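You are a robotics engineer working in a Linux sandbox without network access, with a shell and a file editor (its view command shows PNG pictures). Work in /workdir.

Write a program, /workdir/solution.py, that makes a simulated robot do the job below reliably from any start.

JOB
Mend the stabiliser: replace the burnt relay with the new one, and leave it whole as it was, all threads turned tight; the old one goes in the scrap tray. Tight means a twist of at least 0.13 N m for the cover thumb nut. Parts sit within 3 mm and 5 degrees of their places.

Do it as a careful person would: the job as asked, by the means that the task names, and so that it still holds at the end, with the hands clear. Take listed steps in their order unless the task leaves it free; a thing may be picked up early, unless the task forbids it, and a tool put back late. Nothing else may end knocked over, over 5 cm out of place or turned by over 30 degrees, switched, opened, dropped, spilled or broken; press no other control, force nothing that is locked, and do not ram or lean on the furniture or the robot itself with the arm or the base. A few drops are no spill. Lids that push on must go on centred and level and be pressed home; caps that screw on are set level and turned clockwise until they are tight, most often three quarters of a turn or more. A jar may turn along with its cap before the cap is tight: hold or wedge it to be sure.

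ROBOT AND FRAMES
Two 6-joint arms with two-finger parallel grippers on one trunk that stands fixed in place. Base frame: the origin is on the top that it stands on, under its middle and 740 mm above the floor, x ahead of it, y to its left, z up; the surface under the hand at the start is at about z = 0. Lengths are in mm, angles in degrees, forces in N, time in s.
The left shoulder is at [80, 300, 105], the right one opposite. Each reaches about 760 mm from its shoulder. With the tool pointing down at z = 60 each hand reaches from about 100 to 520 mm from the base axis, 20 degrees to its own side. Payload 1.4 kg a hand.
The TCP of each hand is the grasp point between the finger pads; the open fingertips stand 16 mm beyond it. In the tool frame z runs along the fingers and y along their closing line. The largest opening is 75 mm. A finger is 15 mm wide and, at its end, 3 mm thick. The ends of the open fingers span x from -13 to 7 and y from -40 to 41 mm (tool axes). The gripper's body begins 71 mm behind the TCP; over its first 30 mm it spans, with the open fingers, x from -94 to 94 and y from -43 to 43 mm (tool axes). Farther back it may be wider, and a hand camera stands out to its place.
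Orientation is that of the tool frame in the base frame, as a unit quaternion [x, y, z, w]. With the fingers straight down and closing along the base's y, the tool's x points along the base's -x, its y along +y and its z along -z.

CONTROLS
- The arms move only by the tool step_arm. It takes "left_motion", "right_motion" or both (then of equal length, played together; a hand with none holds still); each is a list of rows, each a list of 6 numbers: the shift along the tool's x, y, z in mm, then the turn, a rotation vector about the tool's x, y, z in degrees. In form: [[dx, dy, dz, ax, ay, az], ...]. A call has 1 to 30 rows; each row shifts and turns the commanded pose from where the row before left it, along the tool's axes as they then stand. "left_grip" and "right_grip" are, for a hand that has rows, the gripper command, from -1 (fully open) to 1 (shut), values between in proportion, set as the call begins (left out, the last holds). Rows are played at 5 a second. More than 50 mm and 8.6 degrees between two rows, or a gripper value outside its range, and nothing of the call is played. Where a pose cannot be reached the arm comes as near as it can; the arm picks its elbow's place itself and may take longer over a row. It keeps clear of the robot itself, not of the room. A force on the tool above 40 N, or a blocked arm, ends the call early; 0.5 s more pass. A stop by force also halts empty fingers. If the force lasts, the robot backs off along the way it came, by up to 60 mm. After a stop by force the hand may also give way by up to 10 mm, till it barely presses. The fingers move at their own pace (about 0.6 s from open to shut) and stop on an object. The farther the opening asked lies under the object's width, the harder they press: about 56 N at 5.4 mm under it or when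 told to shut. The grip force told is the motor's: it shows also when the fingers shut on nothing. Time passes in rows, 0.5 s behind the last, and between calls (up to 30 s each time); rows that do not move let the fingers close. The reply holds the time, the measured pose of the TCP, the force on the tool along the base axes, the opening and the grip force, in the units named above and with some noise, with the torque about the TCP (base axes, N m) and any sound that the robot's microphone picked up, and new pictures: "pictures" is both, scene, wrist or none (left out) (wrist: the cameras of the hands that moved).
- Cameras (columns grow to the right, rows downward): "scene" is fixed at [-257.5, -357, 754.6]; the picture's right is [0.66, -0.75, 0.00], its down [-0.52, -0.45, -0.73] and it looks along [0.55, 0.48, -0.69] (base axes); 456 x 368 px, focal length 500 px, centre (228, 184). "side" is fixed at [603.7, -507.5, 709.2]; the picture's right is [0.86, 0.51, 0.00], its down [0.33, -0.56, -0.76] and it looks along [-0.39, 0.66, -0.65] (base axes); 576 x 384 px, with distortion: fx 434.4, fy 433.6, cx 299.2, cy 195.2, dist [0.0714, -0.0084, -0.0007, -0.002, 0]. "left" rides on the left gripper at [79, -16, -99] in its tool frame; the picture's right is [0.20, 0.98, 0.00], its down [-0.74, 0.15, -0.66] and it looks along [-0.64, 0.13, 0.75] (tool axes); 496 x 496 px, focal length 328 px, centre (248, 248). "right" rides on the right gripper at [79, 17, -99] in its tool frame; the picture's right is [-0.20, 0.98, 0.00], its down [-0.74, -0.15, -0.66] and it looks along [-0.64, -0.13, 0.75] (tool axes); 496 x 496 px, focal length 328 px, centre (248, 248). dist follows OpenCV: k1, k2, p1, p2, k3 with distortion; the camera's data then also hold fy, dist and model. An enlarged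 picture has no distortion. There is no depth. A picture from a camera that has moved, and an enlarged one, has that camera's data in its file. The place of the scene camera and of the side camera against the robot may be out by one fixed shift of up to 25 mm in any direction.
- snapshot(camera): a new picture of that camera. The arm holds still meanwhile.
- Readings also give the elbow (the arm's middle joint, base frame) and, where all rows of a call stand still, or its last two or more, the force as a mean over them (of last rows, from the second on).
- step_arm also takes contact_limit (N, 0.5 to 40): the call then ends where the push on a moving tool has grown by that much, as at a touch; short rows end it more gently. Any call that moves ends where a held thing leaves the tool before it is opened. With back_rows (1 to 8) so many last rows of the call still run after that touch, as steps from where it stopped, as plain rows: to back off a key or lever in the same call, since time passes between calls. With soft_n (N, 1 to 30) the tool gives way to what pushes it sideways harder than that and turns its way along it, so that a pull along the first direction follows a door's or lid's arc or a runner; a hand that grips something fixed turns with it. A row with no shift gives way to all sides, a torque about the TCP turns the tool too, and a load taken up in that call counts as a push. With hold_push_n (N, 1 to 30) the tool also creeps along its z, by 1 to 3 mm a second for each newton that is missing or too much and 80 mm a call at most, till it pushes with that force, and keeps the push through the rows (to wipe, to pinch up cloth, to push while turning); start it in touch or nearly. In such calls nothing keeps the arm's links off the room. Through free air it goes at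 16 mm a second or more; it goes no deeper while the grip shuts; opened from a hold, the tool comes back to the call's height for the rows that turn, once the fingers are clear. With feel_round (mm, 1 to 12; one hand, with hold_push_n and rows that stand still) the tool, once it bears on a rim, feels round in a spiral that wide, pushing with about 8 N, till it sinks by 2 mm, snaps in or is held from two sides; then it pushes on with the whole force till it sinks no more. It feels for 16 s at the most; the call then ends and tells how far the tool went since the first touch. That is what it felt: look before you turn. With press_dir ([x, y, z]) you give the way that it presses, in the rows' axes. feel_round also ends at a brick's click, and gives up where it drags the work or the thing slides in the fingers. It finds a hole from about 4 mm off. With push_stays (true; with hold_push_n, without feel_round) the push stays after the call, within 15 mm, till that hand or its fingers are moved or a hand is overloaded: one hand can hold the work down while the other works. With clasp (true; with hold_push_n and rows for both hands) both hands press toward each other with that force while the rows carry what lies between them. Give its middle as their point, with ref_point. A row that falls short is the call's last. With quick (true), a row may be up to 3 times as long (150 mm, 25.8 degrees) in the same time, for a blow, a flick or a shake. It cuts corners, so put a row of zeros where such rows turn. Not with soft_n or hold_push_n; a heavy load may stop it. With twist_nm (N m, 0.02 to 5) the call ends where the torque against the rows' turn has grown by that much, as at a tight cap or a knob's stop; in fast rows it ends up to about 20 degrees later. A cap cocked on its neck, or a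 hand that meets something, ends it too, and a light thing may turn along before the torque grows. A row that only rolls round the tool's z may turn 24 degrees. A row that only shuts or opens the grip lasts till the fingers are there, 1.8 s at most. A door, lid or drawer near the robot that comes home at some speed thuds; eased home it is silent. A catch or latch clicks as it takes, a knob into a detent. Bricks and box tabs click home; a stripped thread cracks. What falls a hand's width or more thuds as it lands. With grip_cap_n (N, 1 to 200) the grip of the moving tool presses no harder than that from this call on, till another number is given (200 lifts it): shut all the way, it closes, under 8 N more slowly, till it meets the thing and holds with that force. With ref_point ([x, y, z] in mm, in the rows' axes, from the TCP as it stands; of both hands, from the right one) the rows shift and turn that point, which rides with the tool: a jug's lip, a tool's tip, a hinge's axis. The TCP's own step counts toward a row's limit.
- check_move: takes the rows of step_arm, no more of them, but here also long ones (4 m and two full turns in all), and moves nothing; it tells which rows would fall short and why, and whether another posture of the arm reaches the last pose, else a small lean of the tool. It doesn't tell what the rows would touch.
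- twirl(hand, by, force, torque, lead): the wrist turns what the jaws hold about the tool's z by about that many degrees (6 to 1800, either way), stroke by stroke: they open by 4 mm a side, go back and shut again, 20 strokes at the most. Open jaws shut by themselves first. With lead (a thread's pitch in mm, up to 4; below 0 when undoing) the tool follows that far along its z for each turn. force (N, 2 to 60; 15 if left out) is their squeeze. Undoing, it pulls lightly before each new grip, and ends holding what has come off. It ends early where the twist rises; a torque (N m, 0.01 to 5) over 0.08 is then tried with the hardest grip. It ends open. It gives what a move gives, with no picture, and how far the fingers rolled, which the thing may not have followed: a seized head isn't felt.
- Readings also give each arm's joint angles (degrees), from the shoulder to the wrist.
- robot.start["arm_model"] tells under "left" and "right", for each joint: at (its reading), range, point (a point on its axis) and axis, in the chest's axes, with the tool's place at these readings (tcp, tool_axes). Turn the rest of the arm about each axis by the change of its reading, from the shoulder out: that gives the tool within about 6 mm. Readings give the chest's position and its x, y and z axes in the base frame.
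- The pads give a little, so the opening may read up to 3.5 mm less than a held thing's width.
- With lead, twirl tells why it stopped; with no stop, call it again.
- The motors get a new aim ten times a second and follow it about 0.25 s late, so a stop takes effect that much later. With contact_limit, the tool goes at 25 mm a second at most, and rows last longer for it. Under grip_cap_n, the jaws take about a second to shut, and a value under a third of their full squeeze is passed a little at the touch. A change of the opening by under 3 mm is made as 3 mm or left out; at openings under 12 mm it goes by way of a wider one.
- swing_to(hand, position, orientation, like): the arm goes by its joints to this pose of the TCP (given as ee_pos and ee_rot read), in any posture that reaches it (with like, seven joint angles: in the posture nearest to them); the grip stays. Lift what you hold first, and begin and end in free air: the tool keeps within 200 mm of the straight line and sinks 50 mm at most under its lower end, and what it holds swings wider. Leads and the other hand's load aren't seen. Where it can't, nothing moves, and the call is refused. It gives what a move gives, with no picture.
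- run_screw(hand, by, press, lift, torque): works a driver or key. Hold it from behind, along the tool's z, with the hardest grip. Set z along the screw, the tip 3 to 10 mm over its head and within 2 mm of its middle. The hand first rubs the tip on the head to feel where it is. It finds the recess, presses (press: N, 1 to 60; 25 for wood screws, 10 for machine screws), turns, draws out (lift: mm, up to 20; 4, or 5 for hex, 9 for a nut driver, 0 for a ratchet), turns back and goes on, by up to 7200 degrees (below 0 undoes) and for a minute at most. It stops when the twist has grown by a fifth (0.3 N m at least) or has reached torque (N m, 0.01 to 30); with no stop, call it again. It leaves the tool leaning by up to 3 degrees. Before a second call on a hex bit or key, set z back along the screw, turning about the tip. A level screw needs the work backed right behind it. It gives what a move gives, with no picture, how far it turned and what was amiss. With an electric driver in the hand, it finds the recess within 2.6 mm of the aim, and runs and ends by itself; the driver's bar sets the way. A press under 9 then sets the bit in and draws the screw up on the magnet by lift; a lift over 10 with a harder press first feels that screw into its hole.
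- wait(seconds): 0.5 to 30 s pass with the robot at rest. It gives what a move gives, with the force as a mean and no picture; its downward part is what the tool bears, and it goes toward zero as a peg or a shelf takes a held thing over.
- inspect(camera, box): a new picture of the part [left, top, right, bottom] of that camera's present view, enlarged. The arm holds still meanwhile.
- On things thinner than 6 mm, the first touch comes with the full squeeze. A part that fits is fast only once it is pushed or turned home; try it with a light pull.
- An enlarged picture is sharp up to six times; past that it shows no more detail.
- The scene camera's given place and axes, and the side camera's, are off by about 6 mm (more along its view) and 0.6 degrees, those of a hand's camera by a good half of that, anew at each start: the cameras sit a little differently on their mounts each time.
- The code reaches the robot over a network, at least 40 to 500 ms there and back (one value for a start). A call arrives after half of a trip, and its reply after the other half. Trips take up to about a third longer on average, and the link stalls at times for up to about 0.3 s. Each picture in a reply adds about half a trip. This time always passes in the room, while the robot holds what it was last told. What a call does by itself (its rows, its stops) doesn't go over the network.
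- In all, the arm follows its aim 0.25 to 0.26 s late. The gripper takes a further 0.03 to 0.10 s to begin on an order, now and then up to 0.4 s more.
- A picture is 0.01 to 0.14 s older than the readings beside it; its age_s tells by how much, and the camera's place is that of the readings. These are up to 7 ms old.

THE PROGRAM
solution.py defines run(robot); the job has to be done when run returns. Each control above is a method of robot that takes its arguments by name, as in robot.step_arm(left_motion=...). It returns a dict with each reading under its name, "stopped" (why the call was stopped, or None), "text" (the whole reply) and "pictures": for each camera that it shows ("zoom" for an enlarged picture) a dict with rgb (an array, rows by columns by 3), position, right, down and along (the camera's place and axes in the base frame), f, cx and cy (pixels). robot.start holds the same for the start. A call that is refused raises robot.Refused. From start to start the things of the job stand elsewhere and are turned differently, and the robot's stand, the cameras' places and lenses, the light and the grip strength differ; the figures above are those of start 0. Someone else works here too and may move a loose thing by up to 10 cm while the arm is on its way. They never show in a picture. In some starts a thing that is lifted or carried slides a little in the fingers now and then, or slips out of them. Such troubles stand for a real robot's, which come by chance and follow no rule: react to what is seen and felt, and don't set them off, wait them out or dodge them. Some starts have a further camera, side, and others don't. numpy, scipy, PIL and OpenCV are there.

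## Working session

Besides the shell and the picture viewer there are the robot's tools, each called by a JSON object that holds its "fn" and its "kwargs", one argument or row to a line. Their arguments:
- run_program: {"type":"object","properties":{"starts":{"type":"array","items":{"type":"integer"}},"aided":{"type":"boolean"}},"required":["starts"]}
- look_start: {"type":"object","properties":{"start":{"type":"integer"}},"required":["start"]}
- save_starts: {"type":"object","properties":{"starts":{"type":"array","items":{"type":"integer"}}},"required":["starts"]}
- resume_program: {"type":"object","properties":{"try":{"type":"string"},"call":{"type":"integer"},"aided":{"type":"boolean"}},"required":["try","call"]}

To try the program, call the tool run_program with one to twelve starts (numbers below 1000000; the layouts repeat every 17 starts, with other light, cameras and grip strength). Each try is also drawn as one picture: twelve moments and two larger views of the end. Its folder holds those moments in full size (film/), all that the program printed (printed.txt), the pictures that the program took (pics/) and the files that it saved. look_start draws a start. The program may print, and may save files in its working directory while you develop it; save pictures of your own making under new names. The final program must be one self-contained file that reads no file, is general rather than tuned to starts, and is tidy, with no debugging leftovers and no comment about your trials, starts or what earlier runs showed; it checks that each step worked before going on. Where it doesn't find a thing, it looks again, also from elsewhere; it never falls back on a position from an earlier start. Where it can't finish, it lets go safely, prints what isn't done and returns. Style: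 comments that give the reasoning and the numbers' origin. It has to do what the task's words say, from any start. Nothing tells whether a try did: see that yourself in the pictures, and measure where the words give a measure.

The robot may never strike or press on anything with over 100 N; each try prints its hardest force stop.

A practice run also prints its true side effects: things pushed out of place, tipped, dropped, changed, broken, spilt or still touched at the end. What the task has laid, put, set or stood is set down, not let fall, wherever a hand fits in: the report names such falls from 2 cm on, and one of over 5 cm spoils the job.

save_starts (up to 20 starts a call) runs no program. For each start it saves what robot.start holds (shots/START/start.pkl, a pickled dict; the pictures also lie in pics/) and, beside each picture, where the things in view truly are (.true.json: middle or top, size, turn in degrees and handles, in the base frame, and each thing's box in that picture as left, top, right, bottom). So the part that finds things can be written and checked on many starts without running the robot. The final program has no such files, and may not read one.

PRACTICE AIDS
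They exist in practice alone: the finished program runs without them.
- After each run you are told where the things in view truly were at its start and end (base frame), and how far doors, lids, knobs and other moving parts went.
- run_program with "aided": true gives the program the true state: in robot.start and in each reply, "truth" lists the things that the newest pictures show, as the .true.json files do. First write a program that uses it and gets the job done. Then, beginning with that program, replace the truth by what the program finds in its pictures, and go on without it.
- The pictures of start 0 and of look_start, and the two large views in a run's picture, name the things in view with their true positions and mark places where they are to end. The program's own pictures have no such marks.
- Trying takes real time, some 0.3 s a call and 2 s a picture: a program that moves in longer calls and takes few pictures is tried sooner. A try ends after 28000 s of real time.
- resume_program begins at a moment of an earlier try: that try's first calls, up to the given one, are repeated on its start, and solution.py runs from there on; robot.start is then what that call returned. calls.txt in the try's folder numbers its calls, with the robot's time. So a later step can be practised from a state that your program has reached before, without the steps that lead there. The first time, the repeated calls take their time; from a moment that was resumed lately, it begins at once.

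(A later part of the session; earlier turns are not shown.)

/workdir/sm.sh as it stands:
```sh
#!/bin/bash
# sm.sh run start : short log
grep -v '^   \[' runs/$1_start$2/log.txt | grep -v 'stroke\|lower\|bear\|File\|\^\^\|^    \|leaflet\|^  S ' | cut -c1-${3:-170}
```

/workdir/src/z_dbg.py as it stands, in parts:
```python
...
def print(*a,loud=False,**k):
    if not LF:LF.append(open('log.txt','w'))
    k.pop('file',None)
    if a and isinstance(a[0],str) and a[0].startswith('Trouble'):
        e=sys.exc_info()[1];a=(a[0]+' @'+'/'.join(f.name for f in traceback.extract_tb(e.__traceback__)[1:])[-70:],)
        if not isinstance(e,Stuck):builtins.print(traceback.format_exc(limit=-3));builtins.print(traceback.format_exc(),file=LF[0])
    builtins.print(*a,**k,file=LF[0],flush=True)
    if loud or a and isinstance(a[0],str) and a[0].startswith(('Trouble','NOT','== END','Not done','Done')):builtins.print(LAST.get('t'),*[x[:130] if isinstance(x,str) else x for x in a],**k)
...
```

{"fn": "run_program", "kwargs": {
  "starts": [111,118,119,120,121,122,123,124,125,126,127,128],
  "aided": true
}}

```text
start 111: the program ran to its end; ended at 1095 s after 725 calls; force stops 0; side effects: none; picture: runs/051_start111/film.png
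truly, at the start (base frame, mm): stabiliser cover middle [253.0, 10.0, 99.0], turned -90.0 degrees; new relay middle [303.0, 280.0, 18.0], turned 1.0 degrees; cover thumb nut middle [289.0, -62.0, 129.0], turned -90.0 degrees; cover thumb nut middle [217.0, 82.0, 129.0], turned -90.0 degrees; scrap top [238.0, -220.0, 4.0], turned -90.0 degrees; scrap tray middle [238.0, -220.0, 13.0], turned -90.0 degrees; relay holder middle [223.0, 210.0, 10.0], turned -90.0 degrees; voltage stabiliser middle [253.0, 10.0, 67.0], turned -90.0 degrees; leaflet middle [601.0, -28.0, 133.0], turned -97.0 degrees
truly, at the end (base frame, mm): stabiliser cover middle [253.0, 10.0, 99.0], turned -90.0 degrees; new relay middle [242.0, -36.0, 81.0], turned -89.0 degrees; cover thumb nut middle [289.0, -62.0, 128.0], turned 77.0 degrees; cover thumb nut middle [217.0, 82.0, 128.0], turned -53.0 degrees; burnt relay middle [238.0, -215.0, 22.0], turned -91.0 degrees; scrap top [238.0, -219.0, 4.0], turned -90.0 degrees; scrap tray middle [238.0, -219.0, 13.0], turned -90.0 degrees; relay holder middle [225.0, 212.0, 10.0], turned -90.0 degrees; voltage stabiliser middle [253.0, 10.0, 67.0], turned -90.0 degrees
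0 no side
1094.9 == END call 725 t 1094.9 real 1306

start 118: the program ran to its end; ended at 1209 s after 799 calls; force stops 0; side effects: none; picture: runs/051_start118/film.png
truly, at the start (base frame, mm): stabiliser cover middle [253.0, -90.0, 99.0], turned -90.0 degrees; new relay middle [94.0, 168.0, 18.0], turned 178.0 degrees; cover thumb nut middle [289.0, -162.0, 129.0], turned -90.0 degrees; cover thumb nut middle [217.0, -18.0, 129.0], turned -90.0 degrees; scrap top [238.0, -320.0, 4.0], turned -90.0 degrees; leaflet middle [470.0, -42.0, 133.0], turned -89.0 degrees; voltage stabiliser middle [253.0, -90.0, 67.0], turned -90.0 degrees; scrap tray middle [238.0, -320.0, 13.0], turned -90.0 degrees; relay holder middle [107.0, 120.0, 10.0], turned -87.0 degrees
truly, at the end (base frame, mm): stabiliser cover middle [252.0, -90.0, 99.0], turned -90.0 degrees; new relay middle [241.0, -136.0, 81.0], turned -91.0 degrees; cover thumb nut middle [289.0, -162.0, 128.0], turned 148.0 degrees; cover thumb nut middle [217.0, -18.0, 128.0], turned -81.0 degrees; burnt relay middle [245.0, -308.0, 22.0], turned -119.0 degrees; scrap top [238.0, -320.0, 4.0], turned -90.0 degrees; scrap tray middle [238.0, -320.0, 13.0], turned -90.0 degrees; voltage stabiliser middle [253.0, -90.0, 67.0], turned -90.0 degrees; relay holder middle [106.0, 116.0, 10.0], turned -87.0 degrees; leaflet middle [470.0, -42.0, 133.0], turned -89.0 degrees
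0 no side
1036.0 Trouble: the second nut doesn't show in its place. @<lambda>/screw_on/fetch/pick/confirm
1209.2 == END call 799 t 1209.2 real 1320

start 119: the program ran to its end; ended at 1163 s after 738 calls; force stops 0; side effects: none; picture: runs/051_start119/film.png
truly, at the start (base frame, mm): stabiliser cover middle [253.0, 10.0, 99.0], turned -90.0 degrees; new relay middle [359.0, 175.0, 18.0], turned 20.0 degrees; cover thumb nut middle [289.0, -62.0, 129.0], turned -90.0 degrees; cover thumb nut middle [217.0, 82.0, 129.0], turned -90.0 degrees; scrap top [238.0, -220.0, 4.0], turned -90.0 degrees; scrap tray middle [238.0, -220.0, 13.0], turned -90.0 degrees; relay holder middle [223.0, 210.0, 10.0], turned -90.0 degrees; leaflet middle [547.0, 65.0, 133.0], turned -99.0 degrees; voltage stabiliser middle [253.0, 10.0, 67.0], turned -90.0 degrees
truly, at the end (base frame, mm): stabiliser cover middle [253.0, 11.0, 99.0], turned -90.0 degrees; new relay middle [241.0, -36.0, 81.0], turned -90.0 degrees; cover thumb nut middle [289.0, -62.0, 128.0], turned -91.0 degrees; cover thumb nut middle [217.0, 82.0, 128.0], turned -48.0 degrees; burnt relay middle [237.0, -207.0, 22.0], turned -91.0 degrees; scrap top [238.0, -220.0, 4.0], turned -90.0 degrees; scrap tray middle [238.0, -220.0, 13.0], turned -90.0 degrees; relay holder middle [224.0, 211.0, 10.0], turned -90.0 degrees; voltage stabiliser middle [253.0, 10.0, 67.0], turned -90.0 degrees; leaflet middle [547.0, 65.0, 133.0], turned -99.0 degrees
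0 no side
1162.8 == END call 738 t 1162.8 real 1317

start 120: the program ran to its end; ended at 1475 s after 827 calls; force stops 0; side effects: none; picture: runs/051_start120/film.png
truly, at the start (base frame, mm): stabiliser cover middle [203.0, 60.0, 99.0], turned -90.0 degrees; new relay middle [7.0, 127.0, 18.0], turned -131.0 degrees; cover thumb nut middle [239.0, -12.0, 129.0], turned -90.0 degrees; cover thumb nut middle [167.0, 132.0, 129.0], turned -90.0 degrees; scrap top [188.0, -170.0, 4.0], turned -90.0 degrees; scrap tray middle [188.0, -170.0, 13.0], turned -90.0 degrees; relay holder middle [173.0, 260.0, 10.0], turned -90.0 degrees; leaflet middle [470.0, -48.0, 133.0], turned -104.0 degrees; voltage stabiliser middle [203.0, 60.0, 67.0], turned -90.0 degrees
truly, at the end (base frame, mm): stabiliser cover middle [204.0, 59.0, 99.0], turned -90.0 degrees; new relay middle [191.0, 14.0, 81.0], turned -90.0 degrees; cover thumb nut middle [239.0, -12.0, 128.0], turned 114.0 degrees; cover thumb nut middle [167.0, 132.0, 128.0], turned 30.0 degrees; scrap top [190.0, -170.0, 4.0], turned -90.0 degrees; relay holder middle [171.0, 260.0, 10.0], turned -90.0 degrees; scrap tray middle [190.0, -170.0, 13.0], turned -90.0 degrees; voltage stabiliser middle [203.0, 60.0, 67.0], turned -90.0 degrees; leaflet middle [470.0, -48.0, 133.0], turned -104.0 degrees
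1474.7 == END call 827 t 1474.7 real 1518

start 121: the program ran to its end; ended at 1039 s after 710 calls; force stops 0; side effects: none; picture: runs/051_start121/film.png
truly, at the start (base frame, mm): stabiliser cover middle [253.0, -90.0, 99.0], turned -90.0 degrees; new relay middle [22.0, -100.0, 18.0], turned -1.0 degrees; cover thumb nut middle [289.0, -162.0, 129.0], turned -90.0 degrees; cover thumb nut middle [217.0, -18.0, 129.0], turned -90.0 degrees; scrap top [238.0, -320.0, 4.0], turned -90.0 degrees; scrap tray middle [238.0, -320.0, 13.0], turned -90.0 degrees; voltage stabiliser middle [253.0, -90.0, 67.0], turned -90.0 degrees; leaflet middle [493.0, -136.0, 133.0], turned -109.0 degrees; relay holder middle [223.0, 110.0, 10.0], turned -90.0 degrees
truly, at the end (base frame, mm): stabiliser cover middle [252.0, -90.0, 99.0], turned -90.0 degrees; new relay middle [241.0, -136.0, 81.0], turned -90.0 degrees; cover thumb nut middle [289.0, -162.0, 129.0], turned -53.0 degrees; cover thumb nut middle [217.0, -18.0, 128.0], turned -75.0 degrees; burnt relay middle [245.0, -326.0, 22.0], turned -45.0 degrees; scrap top [238.0, -320.0, 4.0], turned -90.0 degrees; scrap tray middle [238.0, -320.0, 13.0], turned -90.0 degrees; voltage stabiliser middle [253.0, -90.0, 67.0], turned -90.0 degrees; relay holder middle [226.0, 110.0, 10.0], turned -90.0 degrees; leaflet middle [493.0, -136.0, 133.0], turned -109.0 degrees
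0 no side
1038.7 == END call 710 t 1038.7 real 1208

start 122: the program ran to its end; ended at 1060 s after 768 calls; force stops 0; side effects: none; picture: runs/051_start122/film.png
truly, at the start (base frame, mm): stabiliser cover middle [253.0, 10.0, 99.0], turned -90.0 degrees; new relay middle [355.0, 173.0, 18.0], turned 133.0 degrees; cover thumb nut middle [289.0, -62.0, 129.0], turned -90.0 degrees; cover thumb nut middle [217.0, 82.0, 129.0], turned -90.0 degrees; scrap top [238.0, -220.0, 4.0], turned -90.0 degrees; scrap tray middle [238.0, -220.0, 13.0], turned -90.0 degrees; relay holder middle [223.0, 210.0, 10.0], turned -90.0 degrees; leaflet middle [571.0, 52.0, 133.0], turned -110.0 degrees; voltage stabiliser middle [253.0, 10.0, 67.0], turned -90.0 degrees
truly, at the end (base frame, mm): stabiliser cover middle [253.0, 11.0, 99.0], turned -90.0 degrees; new relay middle [241.0, -36.0, 81.0], turned -90.0 degrees; cover thumb nut middle [289.0, -62.0, 128.0], turned -91.0 degrees; cover thumb nut middle [217.0, 82.0, 128.0], turned 123.0 degrees; burnt relay middle [237.0, -212.0, 22.0], turned -95.0 degrees; scrap top [238.0, -219.0, 4.0], turned -90.0 degrees; scrap tray middle [238.0, -219.0, 13.0], turned -90.0 degrees; relay holder middle [222.0, 209.0, 10.0], turned -90.0 degrees; voltage stabiliser middle [253.0, 10.0, 67.0], turned -90.0 degrees
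0 no side
1060.2 == END call 768 t 1060.2 real 1171

start 123: the program ran to its end; ended at 1315 s after 858 calls; force stops 0; side effects: none; picture: runs/051_start123/film.png
truly, at the start (base frame, mm): stabiliser cover middle [253.0, 10.0, 99.0], turned -90.0 degrees; new relay middle [314.0, 220.0, 18.0], turned 80.0 degrees; cover thumb nut middle [289.0, -62.0, 129.0], turned -90.0 degrees; cover thumb nut middle [217.0, 82.0, 129.0], turned -90.0 degrees; scrap top [238.0, -220.0, 4.0], turned -90.0 degrees; relay holder middle [223.0, 210.0, 10.0], turned -90.0 degrees; scrap tray middle [238.0, -220.0, 13.0], turned -90.0 degrees; leaflet middle [500.0, 74.0, 133.0], turned -75.0 degrees; voltage stabiliser middle [253.0, 10.0, 67.0], turned -90.0 degrees
truly, at the end (base frame, mm): stabiliser cover middle [254.0, 11.0, 99.0], turned -90.0 degrees; new relay middle [241.0, -36.0, 81.0], turned -90.0 degrees; cover thumb nut middle [289.0, -62.0, 128.0], turned -92.0 degrees; cover thumb nut middle [217.0, 82.0, 128.0], turned 125.0 degrees; burnt relay middle [238.0, -215.0, 22.0], turned -92.0 degrees; scrap top [238.0, -219.0, 4.0], turned -90.0 degrees; scrap tray middle [238.0, -219.0, 13.0], turned -90.0 degrees; relay holder middle [221.0, 208.0, 10.0], turned -90.0 degrees; voltage stabiliser middle [253.0, 10.0, 67.0], turned -90.0 degrees; leaflet middle [500.0, 74.0, 133.0], turned -75.0 degrees
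0 no side
1314.7 == END call 858 t 1314.7 real 1474

start 124: the program ran to its end; ended at 1118 s after 701 calls; force stops 0; side effects: none; picture: runs/051_start124/film.png
truly, at the start (base frame, mm): stabiliser cover middle [253.0, 10.0, 99.0], turned -90.0 degrees; new relay middle [327.0, 178.0, 18.0], turned 161.0 degrees; cover thumb nut middle [289.0, -62.0, 129.0], turned -90.0 degrees; cover thumb nut middle [217.0, 82.0, 129.0], turned -90.0 degrees; scrap top [238.0, -220.0, 4.0], turned -90.0 degrees; scrap tray middle [238.0, -220.0, 13.0], turned -90.0 degrees; relay holder middle [223.0, 210.0, 10.0], turned -90.0 degrees; leaflet middle [558.0, 61.0, 133.0], turned -77.0 degrees; voltage stabiliser middle [253.0, 10.0, 67.0], turned -90.0 degrees
truly, at the end (base frame, mm): stabiliser cover middle [252.0, 10.0, 99.0], turned -90.0 degrees; new relay middle [241.0, -36.0, 81.0], turned -90.0 degrees; cover thumb nut middle [289.0, -62.0, 129.0], turned -80.0 degrees; cover thumb nut middle [217.0, 82.0, 128.0], turned -7.0 degrees; scrap tray middle [239.0, -217.0, 13.0], turned -90.0 degrees; relay holder middle [223.0, 209.0, 10.0], turned -90.0 degrees; voltage stabiliser middle [253.0, 10.0, 67.0], turned -90.0 degrees
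0 no side
1117.6 == END call 701 t 1117.6 real 1249

start 125: the program ran to its end; ended at 1342 s after 836 calls; force stops 0; side effects: none; picture: runs/051_start125/film.png
truly, at the start (base frame, mm): stabiliser cover middle [253.0, -90.0, 99.0], turned -90.0 degrees; new relay middle [44.0, 100.0, 18.0], turned -78.0 degrees; cover thumb nut middle [289.0, -162.0, 129.0], turned -90.0 degrees; cover thumb nut middle [217.0, -18.0, 129.0], turned -90.0 degrees; scrap top [238.0, -320.0, 4.0], turned -90.0 degrees; scrap tray middle [238.0, -320.0, 13.0], turned -90.0 degrees; voltage stabiliser middle [253.0, -90.0, 67.0], turned -90.0 degrees; relay holder middle [223.0, 110.0, 10.0], turned -90.0 degrees; leaflet middle [533.0, 7.0, 133.0], turned -85.0 degrees
truly, at the end (base frame, mm): stabiliser cover middle [253.0, -90.0, 99.0], turned -90.0 degrees; new relay middle [241.0, -136.0, 81.0], turned -90.0 degrees; cover thumb nut middle [289.0, -162.0, 128.0], turned 76.0 degrees; burnt relay middle [240.0, -313.0, 22.0], turned -120.0 degrees; scrap top [238.0, -320.0, 4.0], turned -90.0 degrees; scrap tray middle [238.0, -320.0, 13.0], turned -90.0 degrees; voltage stabiliser middle [253.0, -90.0, 67.0], turned -90.0 degrees; relay holder middle [223.0, 109.0, 10.0], turned -90.0 degrees
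395.0 Trouble: the second nut slipped out of the fingers. @>/undo/put_aside/leave/w/set_down/carry_over/go/follow/trace/play/play
632.9 Trouble: the new relay doesn't show in its place. @plug/fetch/pick/confirm
1342.1 == END call 836 t 1342.1 real 1487

start 126: the program ran to its end; ended at 1121 s after 796 calls; force stops 0; side effects: none; picture: runs/051_start126/film.png
truly, at the start (base frame, mm): stabiliser cover middle [253.0, -90.0, 99.0], turned -90.0 degrees; new relay middle [229.0, 220.0, 18.0], turned 128.0 degrees; cover thumb nut middle [289.0, -162.0, 129.0], turned -90.0 degrees; cover thumb nut middle [217.0, -18.0, 129.0], turned -90.0 degrees; scrap top [238.0, -320.0, 4.0], turned -90.0 degrees; leaflet middle [522.0, -188.0, 133.0], turned -74.0 degrees; scrap tray middle [238.0, -320.0, 13.0], turned -90.0 degrees; voltage stabiliser middle [253.0, -90.0, 67.0], turned -90.0 degrees; relay holder middle [223.0, 110.0, 10.0], turned -90.0 degrees
truly, at the end (base frame, mm): stabiliser cover middle [253.0, -90.0, 99.0], turned -90.0 degrees; new relay middle [241.0, -136.0, 81.0], turned -91.0 degrees; cover thumb nut middle [289.0, -162.0, 129.0], turned -53.0 degrees; cover thumb nut middle [217.0, -18.0, 128.0], turned 140.0 degrees; burnt relay middle [241.0, -322.0, 22.0], turned -46.0 degrees; scrap top [239.0, -320.0, 4.0], turned -90.0 degrees; scrap tray middle [239.0, -320.0, 13.0], turned -90.0 degrees; voltage stabiliser middle [253.0, -90.0, 67.0], turned -90.0 degrees; relay holder middle [225.0, 109.0, 10.0], turned -90.0 degrees; leaflet middle [522.0, -188.0, 133.0], turned -74.0 degrees
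0 no side
579.8 Trouble: the new relay doesn't show in its place. @plug/fetch/pick/confirm
1121.2 == END call 796 t 1121.2 real 1250

start 127: the program ran to its end; ended at 1186 s after 738 calls; force stops 0; side effects: none; picture: runs/051_start127/film.png
truly, at the start (base frame, mm): stabiliser cover middle [203.0, 10.0, 99.0], turned -90.0 degrees; new relay middle [329.0, -51.0, 18.0], turned -89.0 degrees; cover thumb nut middle [239.0, -62.0, 129.0], turned -90.0 degrees; cover thumb nut middle [167.0, 82.0, 129.0], turned -90.0 degrees; scrap top [188.0, -220.0, 4.0], turned -90.0 degrees; scrap tray middle [188.0, -220.0, 13.0], turned -90.0 degrees; relay holder middle [173.0, 210.0, 10.0], turned -90.0 degrees; leaflet middle [531.0, 65.0, 133.0], turned -94.0 degrees; voltage stabiliser middle [203.0, 10.0, 67.0], turned -90.0 degrees
truly, at the end (base frame, mm): stabiliser cover middle [202.0, 10.0, 99.0], turned -90.0 degrees; new relay middle [191.0, -36.0, 81.0], turned -90.0 degrees; cover thumb nut middle [239.0, -62.0, 128.0], turned -83.0 degrees; cover thumb nut middle [167.0, 82.0, 128.0], turned -22.0 degrees; burnt relay middle [192.0, -225.0, 22.0], turned 44.0 degrees; scrap top [189.0, -221.0, 4.0], turned -90.0 degrees; scrap tray middle [189.0, -221.0, 13.0], turned -90.0 degrees; relay holder middle [173.0, 212.0, 10.0], turned -90.0 degrees; voltage stabiliser middle [203.0, 10.0, 67.0], turned -90.0 degrees; leaflet middle [531.0, 65.0, 133.0], turned -94.0 degrees
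1185.5 == END call 738 t 1185.5 real 1313

start 128: the program ran to its end; ended at 1332 s after 741 calls; force stops 0; side effects: none; picture: runs/051_start128/film.png
truly, at the start (base frame, mm): stabiliser cover middle [253.0, 10.0, 99.0], turned -90.0 degrees; new relay middle [303.0, 280.0, 18.0], turned 1.0 degrees; cover thumb nut middle [289.0, -62.0, 129.0], turned -90.0 degrees; cover thumb nut middle [217.0, 82.0, 129.0], turned -90.0 degrees; scrap top [238.0, -220.0, 4.0], turned -90.0 degrees; scrap tray middle [238.0, -220.0, 13.0], turned -90.0 degrees; relay holder middle [223.0, 210.0, 10.0], turned -90.0 degrees; voltage stabiliser middle [253.0, 10.0, 67.0], turned -90.0 degrees; leaflet middle [601.0, -28.0, 133.0], turned -97.0 degrees
truly, at the end (base frame, mm): stabiliser cover middle [252.0, 11.0, 99.0], turned -90.0 degrees; new relay middle [242.0, -36.0, 81.0], turned -89.0 degrees; cover thumb nut middle [289.0, -62.0, 128.0], turned 79.0 degrees; cover thumb nut middle [217.0, 82.0, 128.0], turned -49.0 degrees; burnt relay middle [238.0, -222.0, 22.0], turned 179.0 degrees; scrap top [238.0, -218.0, 4.0], turned -90.0 degrees; scrap tray middle [238.0, -218.0, 13.0], turned -90.0 degrees; relay holder middle [224.0, 212.0, 10.0], turned -90.0 degrees; voltage stabiliser middle [253.0, 10.0, 67.0], turned -90.0 degrees
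0 no side
869.6 Trouble: the cover doesn't show in its place. @put_cover_on/fetch/pick/confirm
1331.4 == END call 741 t 1331.4 real 1393
```

```bash
cd /workdir; ./sm.sh 051 123 | cut -c1-130; ./sm.sh 051 120 | cut -c1-130; grep -h "tight " runs/051_*/log.txt | awk '{printf "%s/%s/%s ",$3,$4,$6}'
```

```text
no side
== 0 survey the table call 0 t 0 real 0
== 1 find the parts call 72 t 130.0 real 109
== 2 undo the first nut call 90 t 152.6 real 148
  set down [400. 400.   0.] 0
== 3 undo the second nut call 156 t 281.7 real 295
  set down [ 400. -250.    0.] 0
== 4 take the cover off call 229 t 417.0 real 477
  move cover right b35 [  0.   0. 146.] None
  set down [ 500.  -500.   -45.6] 0
== 5 look inside call 263 t 463.2 real 528
   key 0.81   key -0.02   key -0.06   key 0.03 -> burnt relay 0 ([241.0, -36.0, 81.0], -90.0, 0)
== 6 pull the burnt relay call 278 t 483.6 real 544
  pull right b20 [-0.  -1.7 33.7]
  press [-49.8 -53.1  45.1] 61.0 19 14.9 0
== 7 put it in the scrap tray call 369 t 626.1 real 765
  set down [ 237.6 -201.7   21.6] 60
== 8 plug the new relay in call 392 t 653.2 real 794
  move new relay left b50 [-0.  -3.8 32.2] [222.7 209.9  24. ]
   key 0.60   key 0.22   key 0.29   key 0.31 -> new relay 151 ([223.0, 209.0, 40.0], 61.0, 0)
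  move new relay left b20 [ 0.   1.7 33.7] None
== 9 put the cover on call 495 t 787.9 real 920
  move cover right b35 [  0.   0. 146.] None
  move cover right b35 [  0.   0. 146.] None
== 10 tighten the first nut call 560 t 867.6 real 990
  move first nut left b0 [-0.  0. 19.] None
  tight True 0.07 0.3 20.0 1
== 11 tighten the second nut call 636 t 1019.6 real 1146
  move second nut right b0 [-0.  0. 19.] None
  tight True 0.08 0.4 19.8 1
== 12 clear the hands call 853 t 1304.1 real 1470
== END call 858 t 1314.7 real 1474
== 0 survey the table call 0 t 0 real 0
== 1 find the parts call 76 t 146.8 real 121
== 2 undo the first nut call 127 t 225.6 real 194
  set down [300. 250.   0.] 0
== 3 undo the second nut call 193 t 364.0 real 368
  set down [ 450. -400.    0.] 0
== 4 take the cover off call 266 t 515.5 real 559
  move cover left b30 [  0.   0. 146.] None
  set down [500.  450.  -45.6] 0
== 5 look inside call 303 t 575.8 real 623
   key 0.59   key 0.01   key -0.05   key 0.00 -> burnt relay 0 ([191.0, 14.0, 81.0], -90.0, 0)
== 6 pull the burnt relay call 312 t 587.6 real 633
  pull right b0 [ 0. -0. 34.]
  press [ 7.3 33.8 99.6] 40.0 24 23.1 0
== 7 put it in the scrap tray call 365 t 692.8 real 757
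  set down [ 209.  -174.6   23.7] 45
== 8 plug the new relay in call 388 t 725.1 real 790
  move new relay right b80 [-0.  -4.9 29.9] [ 300.  -315.3   17.5]
  set down [ 300.  -315.3   17.5] 90
  move new relay left b40 [ -0.  -14.1  42.9] [173.4 260.8  24. ]
   key 0.73   key 0.31   key 0.41   key 0.27 -> new relay 90 ([171.0, 260.0, 40.0], 0.0, 0)
  move new relay left b10 [-0.9  0.  33.9] None
== 9 put the cover on call 542 t 962.8 real 994
  move cover left b30 [  0.   0. 146.] None
  move cover left b30 [  0.   0. 146.] None
== 10 tighten the first nut call 595 t 1039.2 real 1065
  move first nut left b0 [-0.  0. 19.] None
  tight True 0.05 0.41 19.8 0
== 11 tighten the second nut call 671 t 1198.0 real 1234
  move second nut right b0 [-0.  0. 19.] None
  tight True 0.08 0.31 19.4 28
== 12 clear the hands call 821 t 1460.9 real 1511
== END call 827 t 1474.7 real 1518
0.08/0.32/9 0.05/0.28/6 0.07/0.34/10 0.08/0.33/11 0.08/0.36/0 0.06/0.31/1 0.05/0.41/0 0.08/0.31/28 0.07/0.38/1 0.07/0.3/3 0.06/0.32/1 0.07/0.4/1 0.07/0.3/1 0.08/0.4/1 0.06/0.31/1 0.05/0.28/2 0.08/0.34/3 0.06/0.28/1 0.06/0.3/4 0.06/0.28/2 0.07/0.43/1 0.08/0.39/1 0.08/0.3/4 0.04/0.29/4 
```

```bash
cd /workdir && sed -n '/== 11/,$p' runs/051_start123/log.txt | cut -c1-170; sed -n '/== 11/,$p' runs/051_start120/log.txt | cut -c1-170
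```

```text
== 11 tighten the second nut call 636 t 1019.6 real 1146
  move second nut right b0 [-0.  0. 19.] None
   [248] screw_on/fetch/pick/confirm second nut 1.0 80 [ 0.2 -0.7  0.1  0.   0.1  0. ]
   lower screw_on/fetch/pick (1.5, 6) [-0.   0.  -0.3] [ 1.2  0.4 -1.9] [-0.2  0.2  1.1]
   [249] screw_on/fetch/pick/confirm second nut 1.0 78 [-1.3  0.5 -0.2  0.   0.2 -0. ]
   [250] screw_on/insert/carry_over/check_hold second nut 0.88 47 [ 0.1 -0.2 -0.1  0.   0.5  0. ]
   [251] screw_on/insert/carry_over/check_hold second nut 0.96 47 [-0.6 -0.1  0.6  0.   2.2  0. ]
   [252] screw_on/insert/confirm cover 0.88 131 [ 1.4  0.3 -0.7 -0.1 -0.2  0.2]
   [253] screw_on/insert/check_hold second nut 1.0 47 [-0.2  0.   0.2  0.1  0.5  0. ]
   [254] screw_on/insert/check_hold second nut 1.0 47 [-0.9  0.1  0.9  0.   2.  -0. ]
   [255] screw_on/insert/confirm cover 0.88 124 [ 1.  -0.6 -1.1 -0.1 -0.2 -0.1]
   lower screw_on/insert (8, 5, 11) [ 0.2 -0.3 -0.1] [-0.2  0.3 10.8] [-1.3 -3.4  1.8]
   [256] screw_on/insert/check_hold second nut 0.96 47 [-0.2  0.   0.1  0.   0.3  0. ]
   [257] screw_on/insert/check_hold second nut 0.96 47 [-0.5  0.1  0.5  0.   0.9  0. ]
   [258] screw_on/insert/confirm cover 0.88 129 [-0.6  0.7 -0.6  0.1 -0.2  0.1]
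   lower screw_on/insert (8, 5, 11) [-0.3  0.3 -0.1] [ 0.2  0.3 10.9] [-2.2 -2.   0.7]
   [259] screw_on/insert/check_hold second nut 0.96 47 [-0.2  0.   0.2  0.   0.5 -0. ]
   [260] screw_on/insert/check_hold second nut 0.96 47 [-0.7  0.1  0.7  0.   1.2 -0. ]
   [261] screw_on/insert/confirm cover 0.89 126 [ 1.9 -0.6 -0.6  0.1 -0.2 -0.3]
   lower screw_on/insert (8, 5, 11) [-0.1  0.1  0.1] [-0.2 -0.4 11.1] [-3.9 -3.3  0.7]
   [262] screw_on/insert/check_hold second nut 0.96 47 [-0.1  0.   0.1  0.   0.2 -0. ]
   [263] screw_on/insert/check_hold second nut 0.96 47 [-0.2  0.1  0.2  0.   0.5 -0. ]
   [264] screw_on/insert/confirm cover 0.87 130 [-1.2  0.9 -0.6  0.1 -0.2  0.3]
   lower screw_on/insert (8, 5, 11) [-0.5  0.3  0.1] [-0.3 -0.6 11.2] [-2.9 -1.8  2. ]
   [265] screw_on/insert/check_hold second nut 1.0 47 [-0.1  0.   0.1  0.   0.1 -0. ]
   [266] screw_on/insert/check_hold second nut 1.0 47 [-0.3  0.   0.3  0.   0.4 -0. ]
   [267] screw_on/insert/confirm cover 0.88 126 [ 1.3 -0.7 -0.5  0.  -0.2 -0.2]
   lower screw_on/insert (8, 5, 11) [-0.3  0.3 -0.1] [-0.1 -0.2 11.2] [-2.8 -2.7  0.9]
   [268] screw_on/insert/check_hold second nut 1.0 47 [-0.1  0.   0.1  0.  -0.  -0. ]
   [269] screw_on/insert/check_hold second nut 1.0 47 [-0.1  0.   0.2  0.   0.  -0. ]
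   [270] screw_on/insert/confirm cover 0.86 128 [-0.   0.1 -0.8  0.  -0.2  0.1]
   lower screw_on/insert (8, 5, 11) [-0.2  0.3  0.1] [-0.4 -0.3 11.5] [-3.5 -3.7  0.7]
   [271] screw_on/insert/check_hold second nut 1.0 47 [-0.   0.   0.  -0.   0.2 -0. ]
   [272] screw_on/insert/check_hold second nut 1.0 47 [-0.2  0.   0.1 -0.   0.5 -0. ]
   [273] screw_on/insert/confirm cover 0.87 131 [ 0.1  0.1 -0.9 -0.  -0.2  0. ]
   lower screw_on/insert (8, 5, 11) [ 0.  -0.   0.1] [-0.  -0.2 11.7] [-1.9 -3.   1.6]
   [274] screw_on/insert/check_hold second nut 0.96 47 [-0.1  0.   0.1 -0.   0.1  0. ]
   [275] screw_on/insert/check_hold second nut 0.96 47 [-0.2  0.   0.2 -0.   0.2  0. ]
   [276] screw_on/insert/confirm cover 0.9 123 [-0.1  0.5 -0.5  0.1 -0.2  0. ]
   lower screw_on/insert (8, 5, 11) [-0.4  0.4  0. ] [-0.1  0.  11.5] [-1.7 -2.8 -1.4]
   [277] screw_on/insert/check_hold second nut 0.96 47 [ 0.  -0.  -0.  -0.   0.1  0. ]
   [278] screw_on/insert/check_hold second nut 0.96 47 [-0.  -0.   0.  -0.   0.2  0. ]
   [279] screw_on/insert/confirm cover 0.89 122 [ 0.6 -0.3 -1.   0.  -0.2  0. ]
   lower screw_on/insert (8, 5, 11) [ 0.4 -0.1  0.2] [ 0.8 -0.2  6.6] [-1.3 -0.1  0.7]
   stroke (np.float64(-116.0), np.float64(116.0), 30) [-1.6 -1.1 -0.4] [2.2 2.7 2.9] 0.09 20.6 114 []
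   stroke (np.float64(-116.0), np.float64(116.0), 30) [-1.6 -0.6 -0.6] [3.1 2.8 3. ] 0.08 19.8 114 []
   stroke (np.float64(-116.0), np.float64(116.0), 30) [-1.5 -1.  -1.5] [2.6 3.3 2.1] 0.08 19.8 114 []
   stroke (np.float64(-116.0), np.float64(116.0), 30) [-1.5 -1.1 -0.9] [5.2 3.7 2.8] 0.04 19.8 115 []
   stroke (np.float64(-116.0), np.float64(116.0), 30) [-1.3 -2.1 -0.9] [0.  1.1 1.7] 0.05 19.7 114 []
   stroke (np.float64(-116.0), np.float64(116.0), 30) [-1.8 -0.9 -1. ] [2.4 1.5 0.9] 0.05 19.7 114 []
   stroke (np.float64(-116.0), np.float64(116.0), 30) [-1.4 -1.3 -0.4] [2.4 2.3 1.7] 0.08 19.8 115 []
   stroke (np.float64(-116.0), np.float64(116.0), 30) [-1.4 -1.1 -0.7] [ 0.2  0.8 -0.1] 0.09 19.8 114 []
   stroke (np.float64(-116.0), np.float64(116.0), 30) [-1.8 -0.6 -0.3] [2.8 2.3 2.1] 0.1 19.8 114 []
   ! 1293.8 stopped in row 10 (right hand): the torque grew by the amount asked; the commanded pose is now the measured one  screw_on/stroke/sweep
   stroke (np.float64(-116.0), np.float64(116.0), 30) [-0.9 -1.4 -0.5] [-4.4 -2.1  0. ] -0.32 19.8 23 []
   stroke (np.float64(-60.0), np.float64(-60.0)) [-2.3 -0.6  0.8] [-0.1 -2.1 -0.4] 0.08 19.8 -60 []
  tight True 0.08 0.4 19.8 1
   [280] screw_on/confirm cover 0.85 116 [ 0.4  0.1 -0.5  0.1 -0.1 -0. ]
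   [281] screw_on second nut 0.97 80 [-0.8 -0.5 -0.2 -0.4 -0.1  0. ]
== 12 clear the hands call 853 t 1304.1 real 1470
== END call 858 t 1314.7 real 1474
== 11 tighten the second nut call 671 t 1198.0 real 1234
  move second nut right b0 [-0.  0. 19.] None
   [301] screw_on/fetch/pick/confirm second nut 0.99 79 [ 0.6 -0.4 -0.  -0.  -0.  -0.3]
   lower screw_on/fetch/pick (1.5, 6) [0.1 0.1 0.2] [-0.2 -1.3  0.4] [ 0.1 -0.1  2.6]
   [302] screw_on/fetch/pick/confirm second nut 1.0 77 [-0.3 -0.1 -0.1  0.   0.1 -0. ]
   [303] screw_on/insert/carry_over/check_hold second nut 0.84 48 [ 0.6 -0.1  0.1 -0.   0.7  0. ]
   [304] screw_on/insert/carry_over/check_hold second nut 0.88 48 [ 0.3 -0.1  0.4 -0.   1.6  0. ]
   [305] screw_on/insert/confirm cover 0.94 108 [ 1.9 -0.5 -0.5 -0.1  0.1 -0.2]
   [306] screw_on/insert/check_hold second nut 0.92 48 [-0.1 -0.   0.1 -0.   0.4  0. ]
   [307] screw_on/insert/check_hold second nut 0.96 48 [-0.5  0.   0.5 -0.   1.2  0. ]
   [308] screw_on/insert/confirm cover 0.93 98 [-0.6  0.  -0.3  0.   0.2  0. ]
   lower screw_on/insert (8, 5, 11) [-0.2  0.3 -0. ] [-0.7  0.2 10.7] [-2.  -4.2  2.1]
   [309] screw_on/insert/check_hold second nut 0.92 48 [-0.1  0.   0.1 -0.   0.3  0. ]
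   [310] screw_on/insert/check_hold second nut 0.96 48 [-0.3  0.   0.3 -0.   0.7  0. ]
   [311] screw_on/insert/confirm cover 0.95 101 [-0.7  0.5  0.2  0.1  0.1  0.1]
   lower screw_on/insert (8, 5, 11) [ 0.   0.1 -0. ] [-0.2 -0.3 10.2] [-0.9 -2.8  3.4]
   [312] screw_on/insert/check_hold second nut 1.0 48 [-0.1  0.   0.1 -0.   0.2  0. ]
   [313] screw_on/insert/check_hold second nut 1.0 48 [-0.2  0.   0.2 -0.   0.4  0. ]
   [314] screw_on/insert/confirm cover 0.93 101 [ 0.7 -0.1  0.1  0.   0.1 -0.1]
   lower screw_on/insert (8, 5, 11) [-0.   0.1 -0.1] [ 0.1  0.1 10.8] [-1.8 -3.1 -0.6]
   [315] screw_on/insert/check_hold second nut 1.0 48 [ 0.  -0.  -0.  -0.   0.1  0. ]
   [316] screw_on/insert/check_hold second nut 1.0 48 [-0.1 -0.   0.1 -0.   0.3  0. ]
   [317] screw_on/insert/confirm cover 0.94 102 [-2.   1.  -0.1  0.1  0.1  0.2]
   lower screw_on/insert (8, 5, 11) [ 0.5 -0.2 -0. ] [-0.2 -0.1  6.2] [-1.2 -2.5 -0.9]
   stroke (np.float64(-116.0), np.float64(116.0), 30) [-1.  -0.2 -0.2] [4.6 4.  3.1] 0.11 20.9 115 []
   stroke (np.float64(-116.0), np.float64(116.0), 30) [-0.9  0.2 -0.9] [ 0.9  1.4 -0.2] 0.05 20.7 114 []
   stroke (np.float64(-116.0), np.float64(116.0), 30) [ 0.1 -0.8 -1. ] [2.4 2.4 0.7] 0.05 19.8 114 []
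   stroke (np.float64(-116.0), np.float64(116.0), 30) [-1.1  0.3 -0.3] [3.9 4.5 2.4] 0.09 19.8 114 []
   stroke (np.float64(-116.0), np.float64(116.0), 30) [-0.2 -1.  -0.6] [3.9 6.  1.6] 0.1 19.8 114 []
   stroke (np.float64(-116.0), np.float64(116.0), 30) [-1.6  0.5  0.3] [2.3 2.5 3.9] 0.04 19.8 115 []
   stroke (np.float64(-116.0), np.float64(116.0), 30) [-0.9 -0.3  0.7] [4.3 4.9 1.9] 0.08 19.8 115 []
   stroke (np.float64(-116.0), np.float64(116.0), 30) [-0.2 -1.  -0.2] [4.  4.6 3. ] 0.08 19.8 115 []
   stroke (np.float64(-116.0), np.float64(116.0), 30) [ 0.  -1.  -0.7] [2.2 2.3 2.4] 0.08 19.8 114 []
   ! 1430.6 stopped in row 8 (right hand): the torque grew by the amount asked; the commanded pose is now the measured one  screw_on/stroke/sweep
   stroke (np.float64(-116.0), np.float64(116.0), 30) [-0.2  0.7 -0.9] [-1.9 -1.8 -0.1] -0.24 19.6 7 []
   stroke (np.float64(-60.0), np.float64(-60.0)) [-0.9 -0.9  0.8] [ 0.   0.2 -1. ] 0.0 20.7 -60 []
  tight True 0.08 0.31 19.4 28
   [318] screw_on/confirm cover 0.9 125 [ 2.1 -1.3 -0.  -0.  -0.  -0.4]
   [319] screw_on second nut 0.93 79 [-0.5  0.4 -0.2 -0.5 -0.1  0. ]
== 12 clear the hands call 821 t 1460.9 real 1511
== END call 827 t 1474.7 real 1518
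```

```bash
cd /workdir && cat > x/i1.py <<'E'
import glob,re,sys,collections
C=collections.defaultdict(collections.Counter)
for f in sorted(glob.glob('runs/04[0-5]_*/log.txt')+glob.glob('runs/05*/log.txt')):
    n=0;side='';name=''
    for l in open(f):
        m=re.match(r'  move (.*) (left|right) b',l)
        if m:name,side,n=m[1],m[2],0
        m=re.match(r'   lower (\S*insert) \(([\d.]+), .*?\) \[(.*?)\] \[(.*?)\] \[(.*?)\]',l)
        if m:
            n+=1;z=float(m[4].split()[2])
            if z<=float(m[2]):
                key=(m[1].split('/')[-2],side,f[5:8]>='045');C[key][n]+=1
                if n>2:print(f[5:18],name,side,m[1][-20:],n)
                n=0
for k in sorted(C):print(k,sorted(C[k].items()))
E
python3 x/i1.py
```

```text
040_start54/l new relay left eave/stand_up/insert 8
040_start60/l new relay left plug/insert 4
041_start78/l new relay left eave/stand_up/insert 4
042_start104/ new relay right plug/insert 3
042_start104/ first nut right screw_on/insert 5
042_start83/l new relay left plug/insert 3
042_start85/l new relay left eave/stand_up/insert 6
042_start87/l first nut right screw_on/insert 6
042_start92/l first nut left screw_on/insert 5
045_start100/ new relay left plug/insert 3
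045_start95/l second nut right screw_on/insert 10
045_start97/l new relay left plug/insert 3
045_start97/l first nut left screw_on/insert 3
050_start114/ second nut right screw_on/insert 3
050_start117/ second nut right screw_on/insert 4
051_start119/ second nut right screw_on/insert 3
051_start120/ second nut right screw_on/insert 4
051_start122/ second nut right screw_on/insert 3
051_start123/ second nut right screw_on/insert 9
('plug', 'left', False) [(1, 17), (2, 3), (3, 1), (4, 1)]
('plug', 'left', True) [(1, 10), (2, 7), (3, 2)]
('plug', 'right', False) [(1, 8), (3, 1)]
('plug', 'right', True) [(1, 13), (2, 1)]
('put_cover_on', 'left', False) [(1, 10)]
('put_cover_on', 'left', True) [(1, 14)]
('put_cover_on', 'right', False) [(1, 20)]
('put_cover_on', 'right', True) [(1, 21)]
('screw_on', 'left', False) [(1, 21), (2, 4), (5, 1)]
('screw_on', 'left', True) [(1, 26), (3, 1)]
('screw_on', 'right', False) [(1, 29), (2, 2), (5, 1), (6, 1)]
('screw_on', 'right', True) [(1, 25), (2, 7), (3, 3), (4, 2), (9, 1), (10, 1)]
('stand_up', 'left', False) [(1, 26), (2, 1), (4, 1), (6, 1), (8, 1)]
('stand_up', 'left', True) [(1, 30)]
('stand_up', 'right', False) [(1, 2), (2, 2)]
('stand_up', 'right', True) [(1, 5)]
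```

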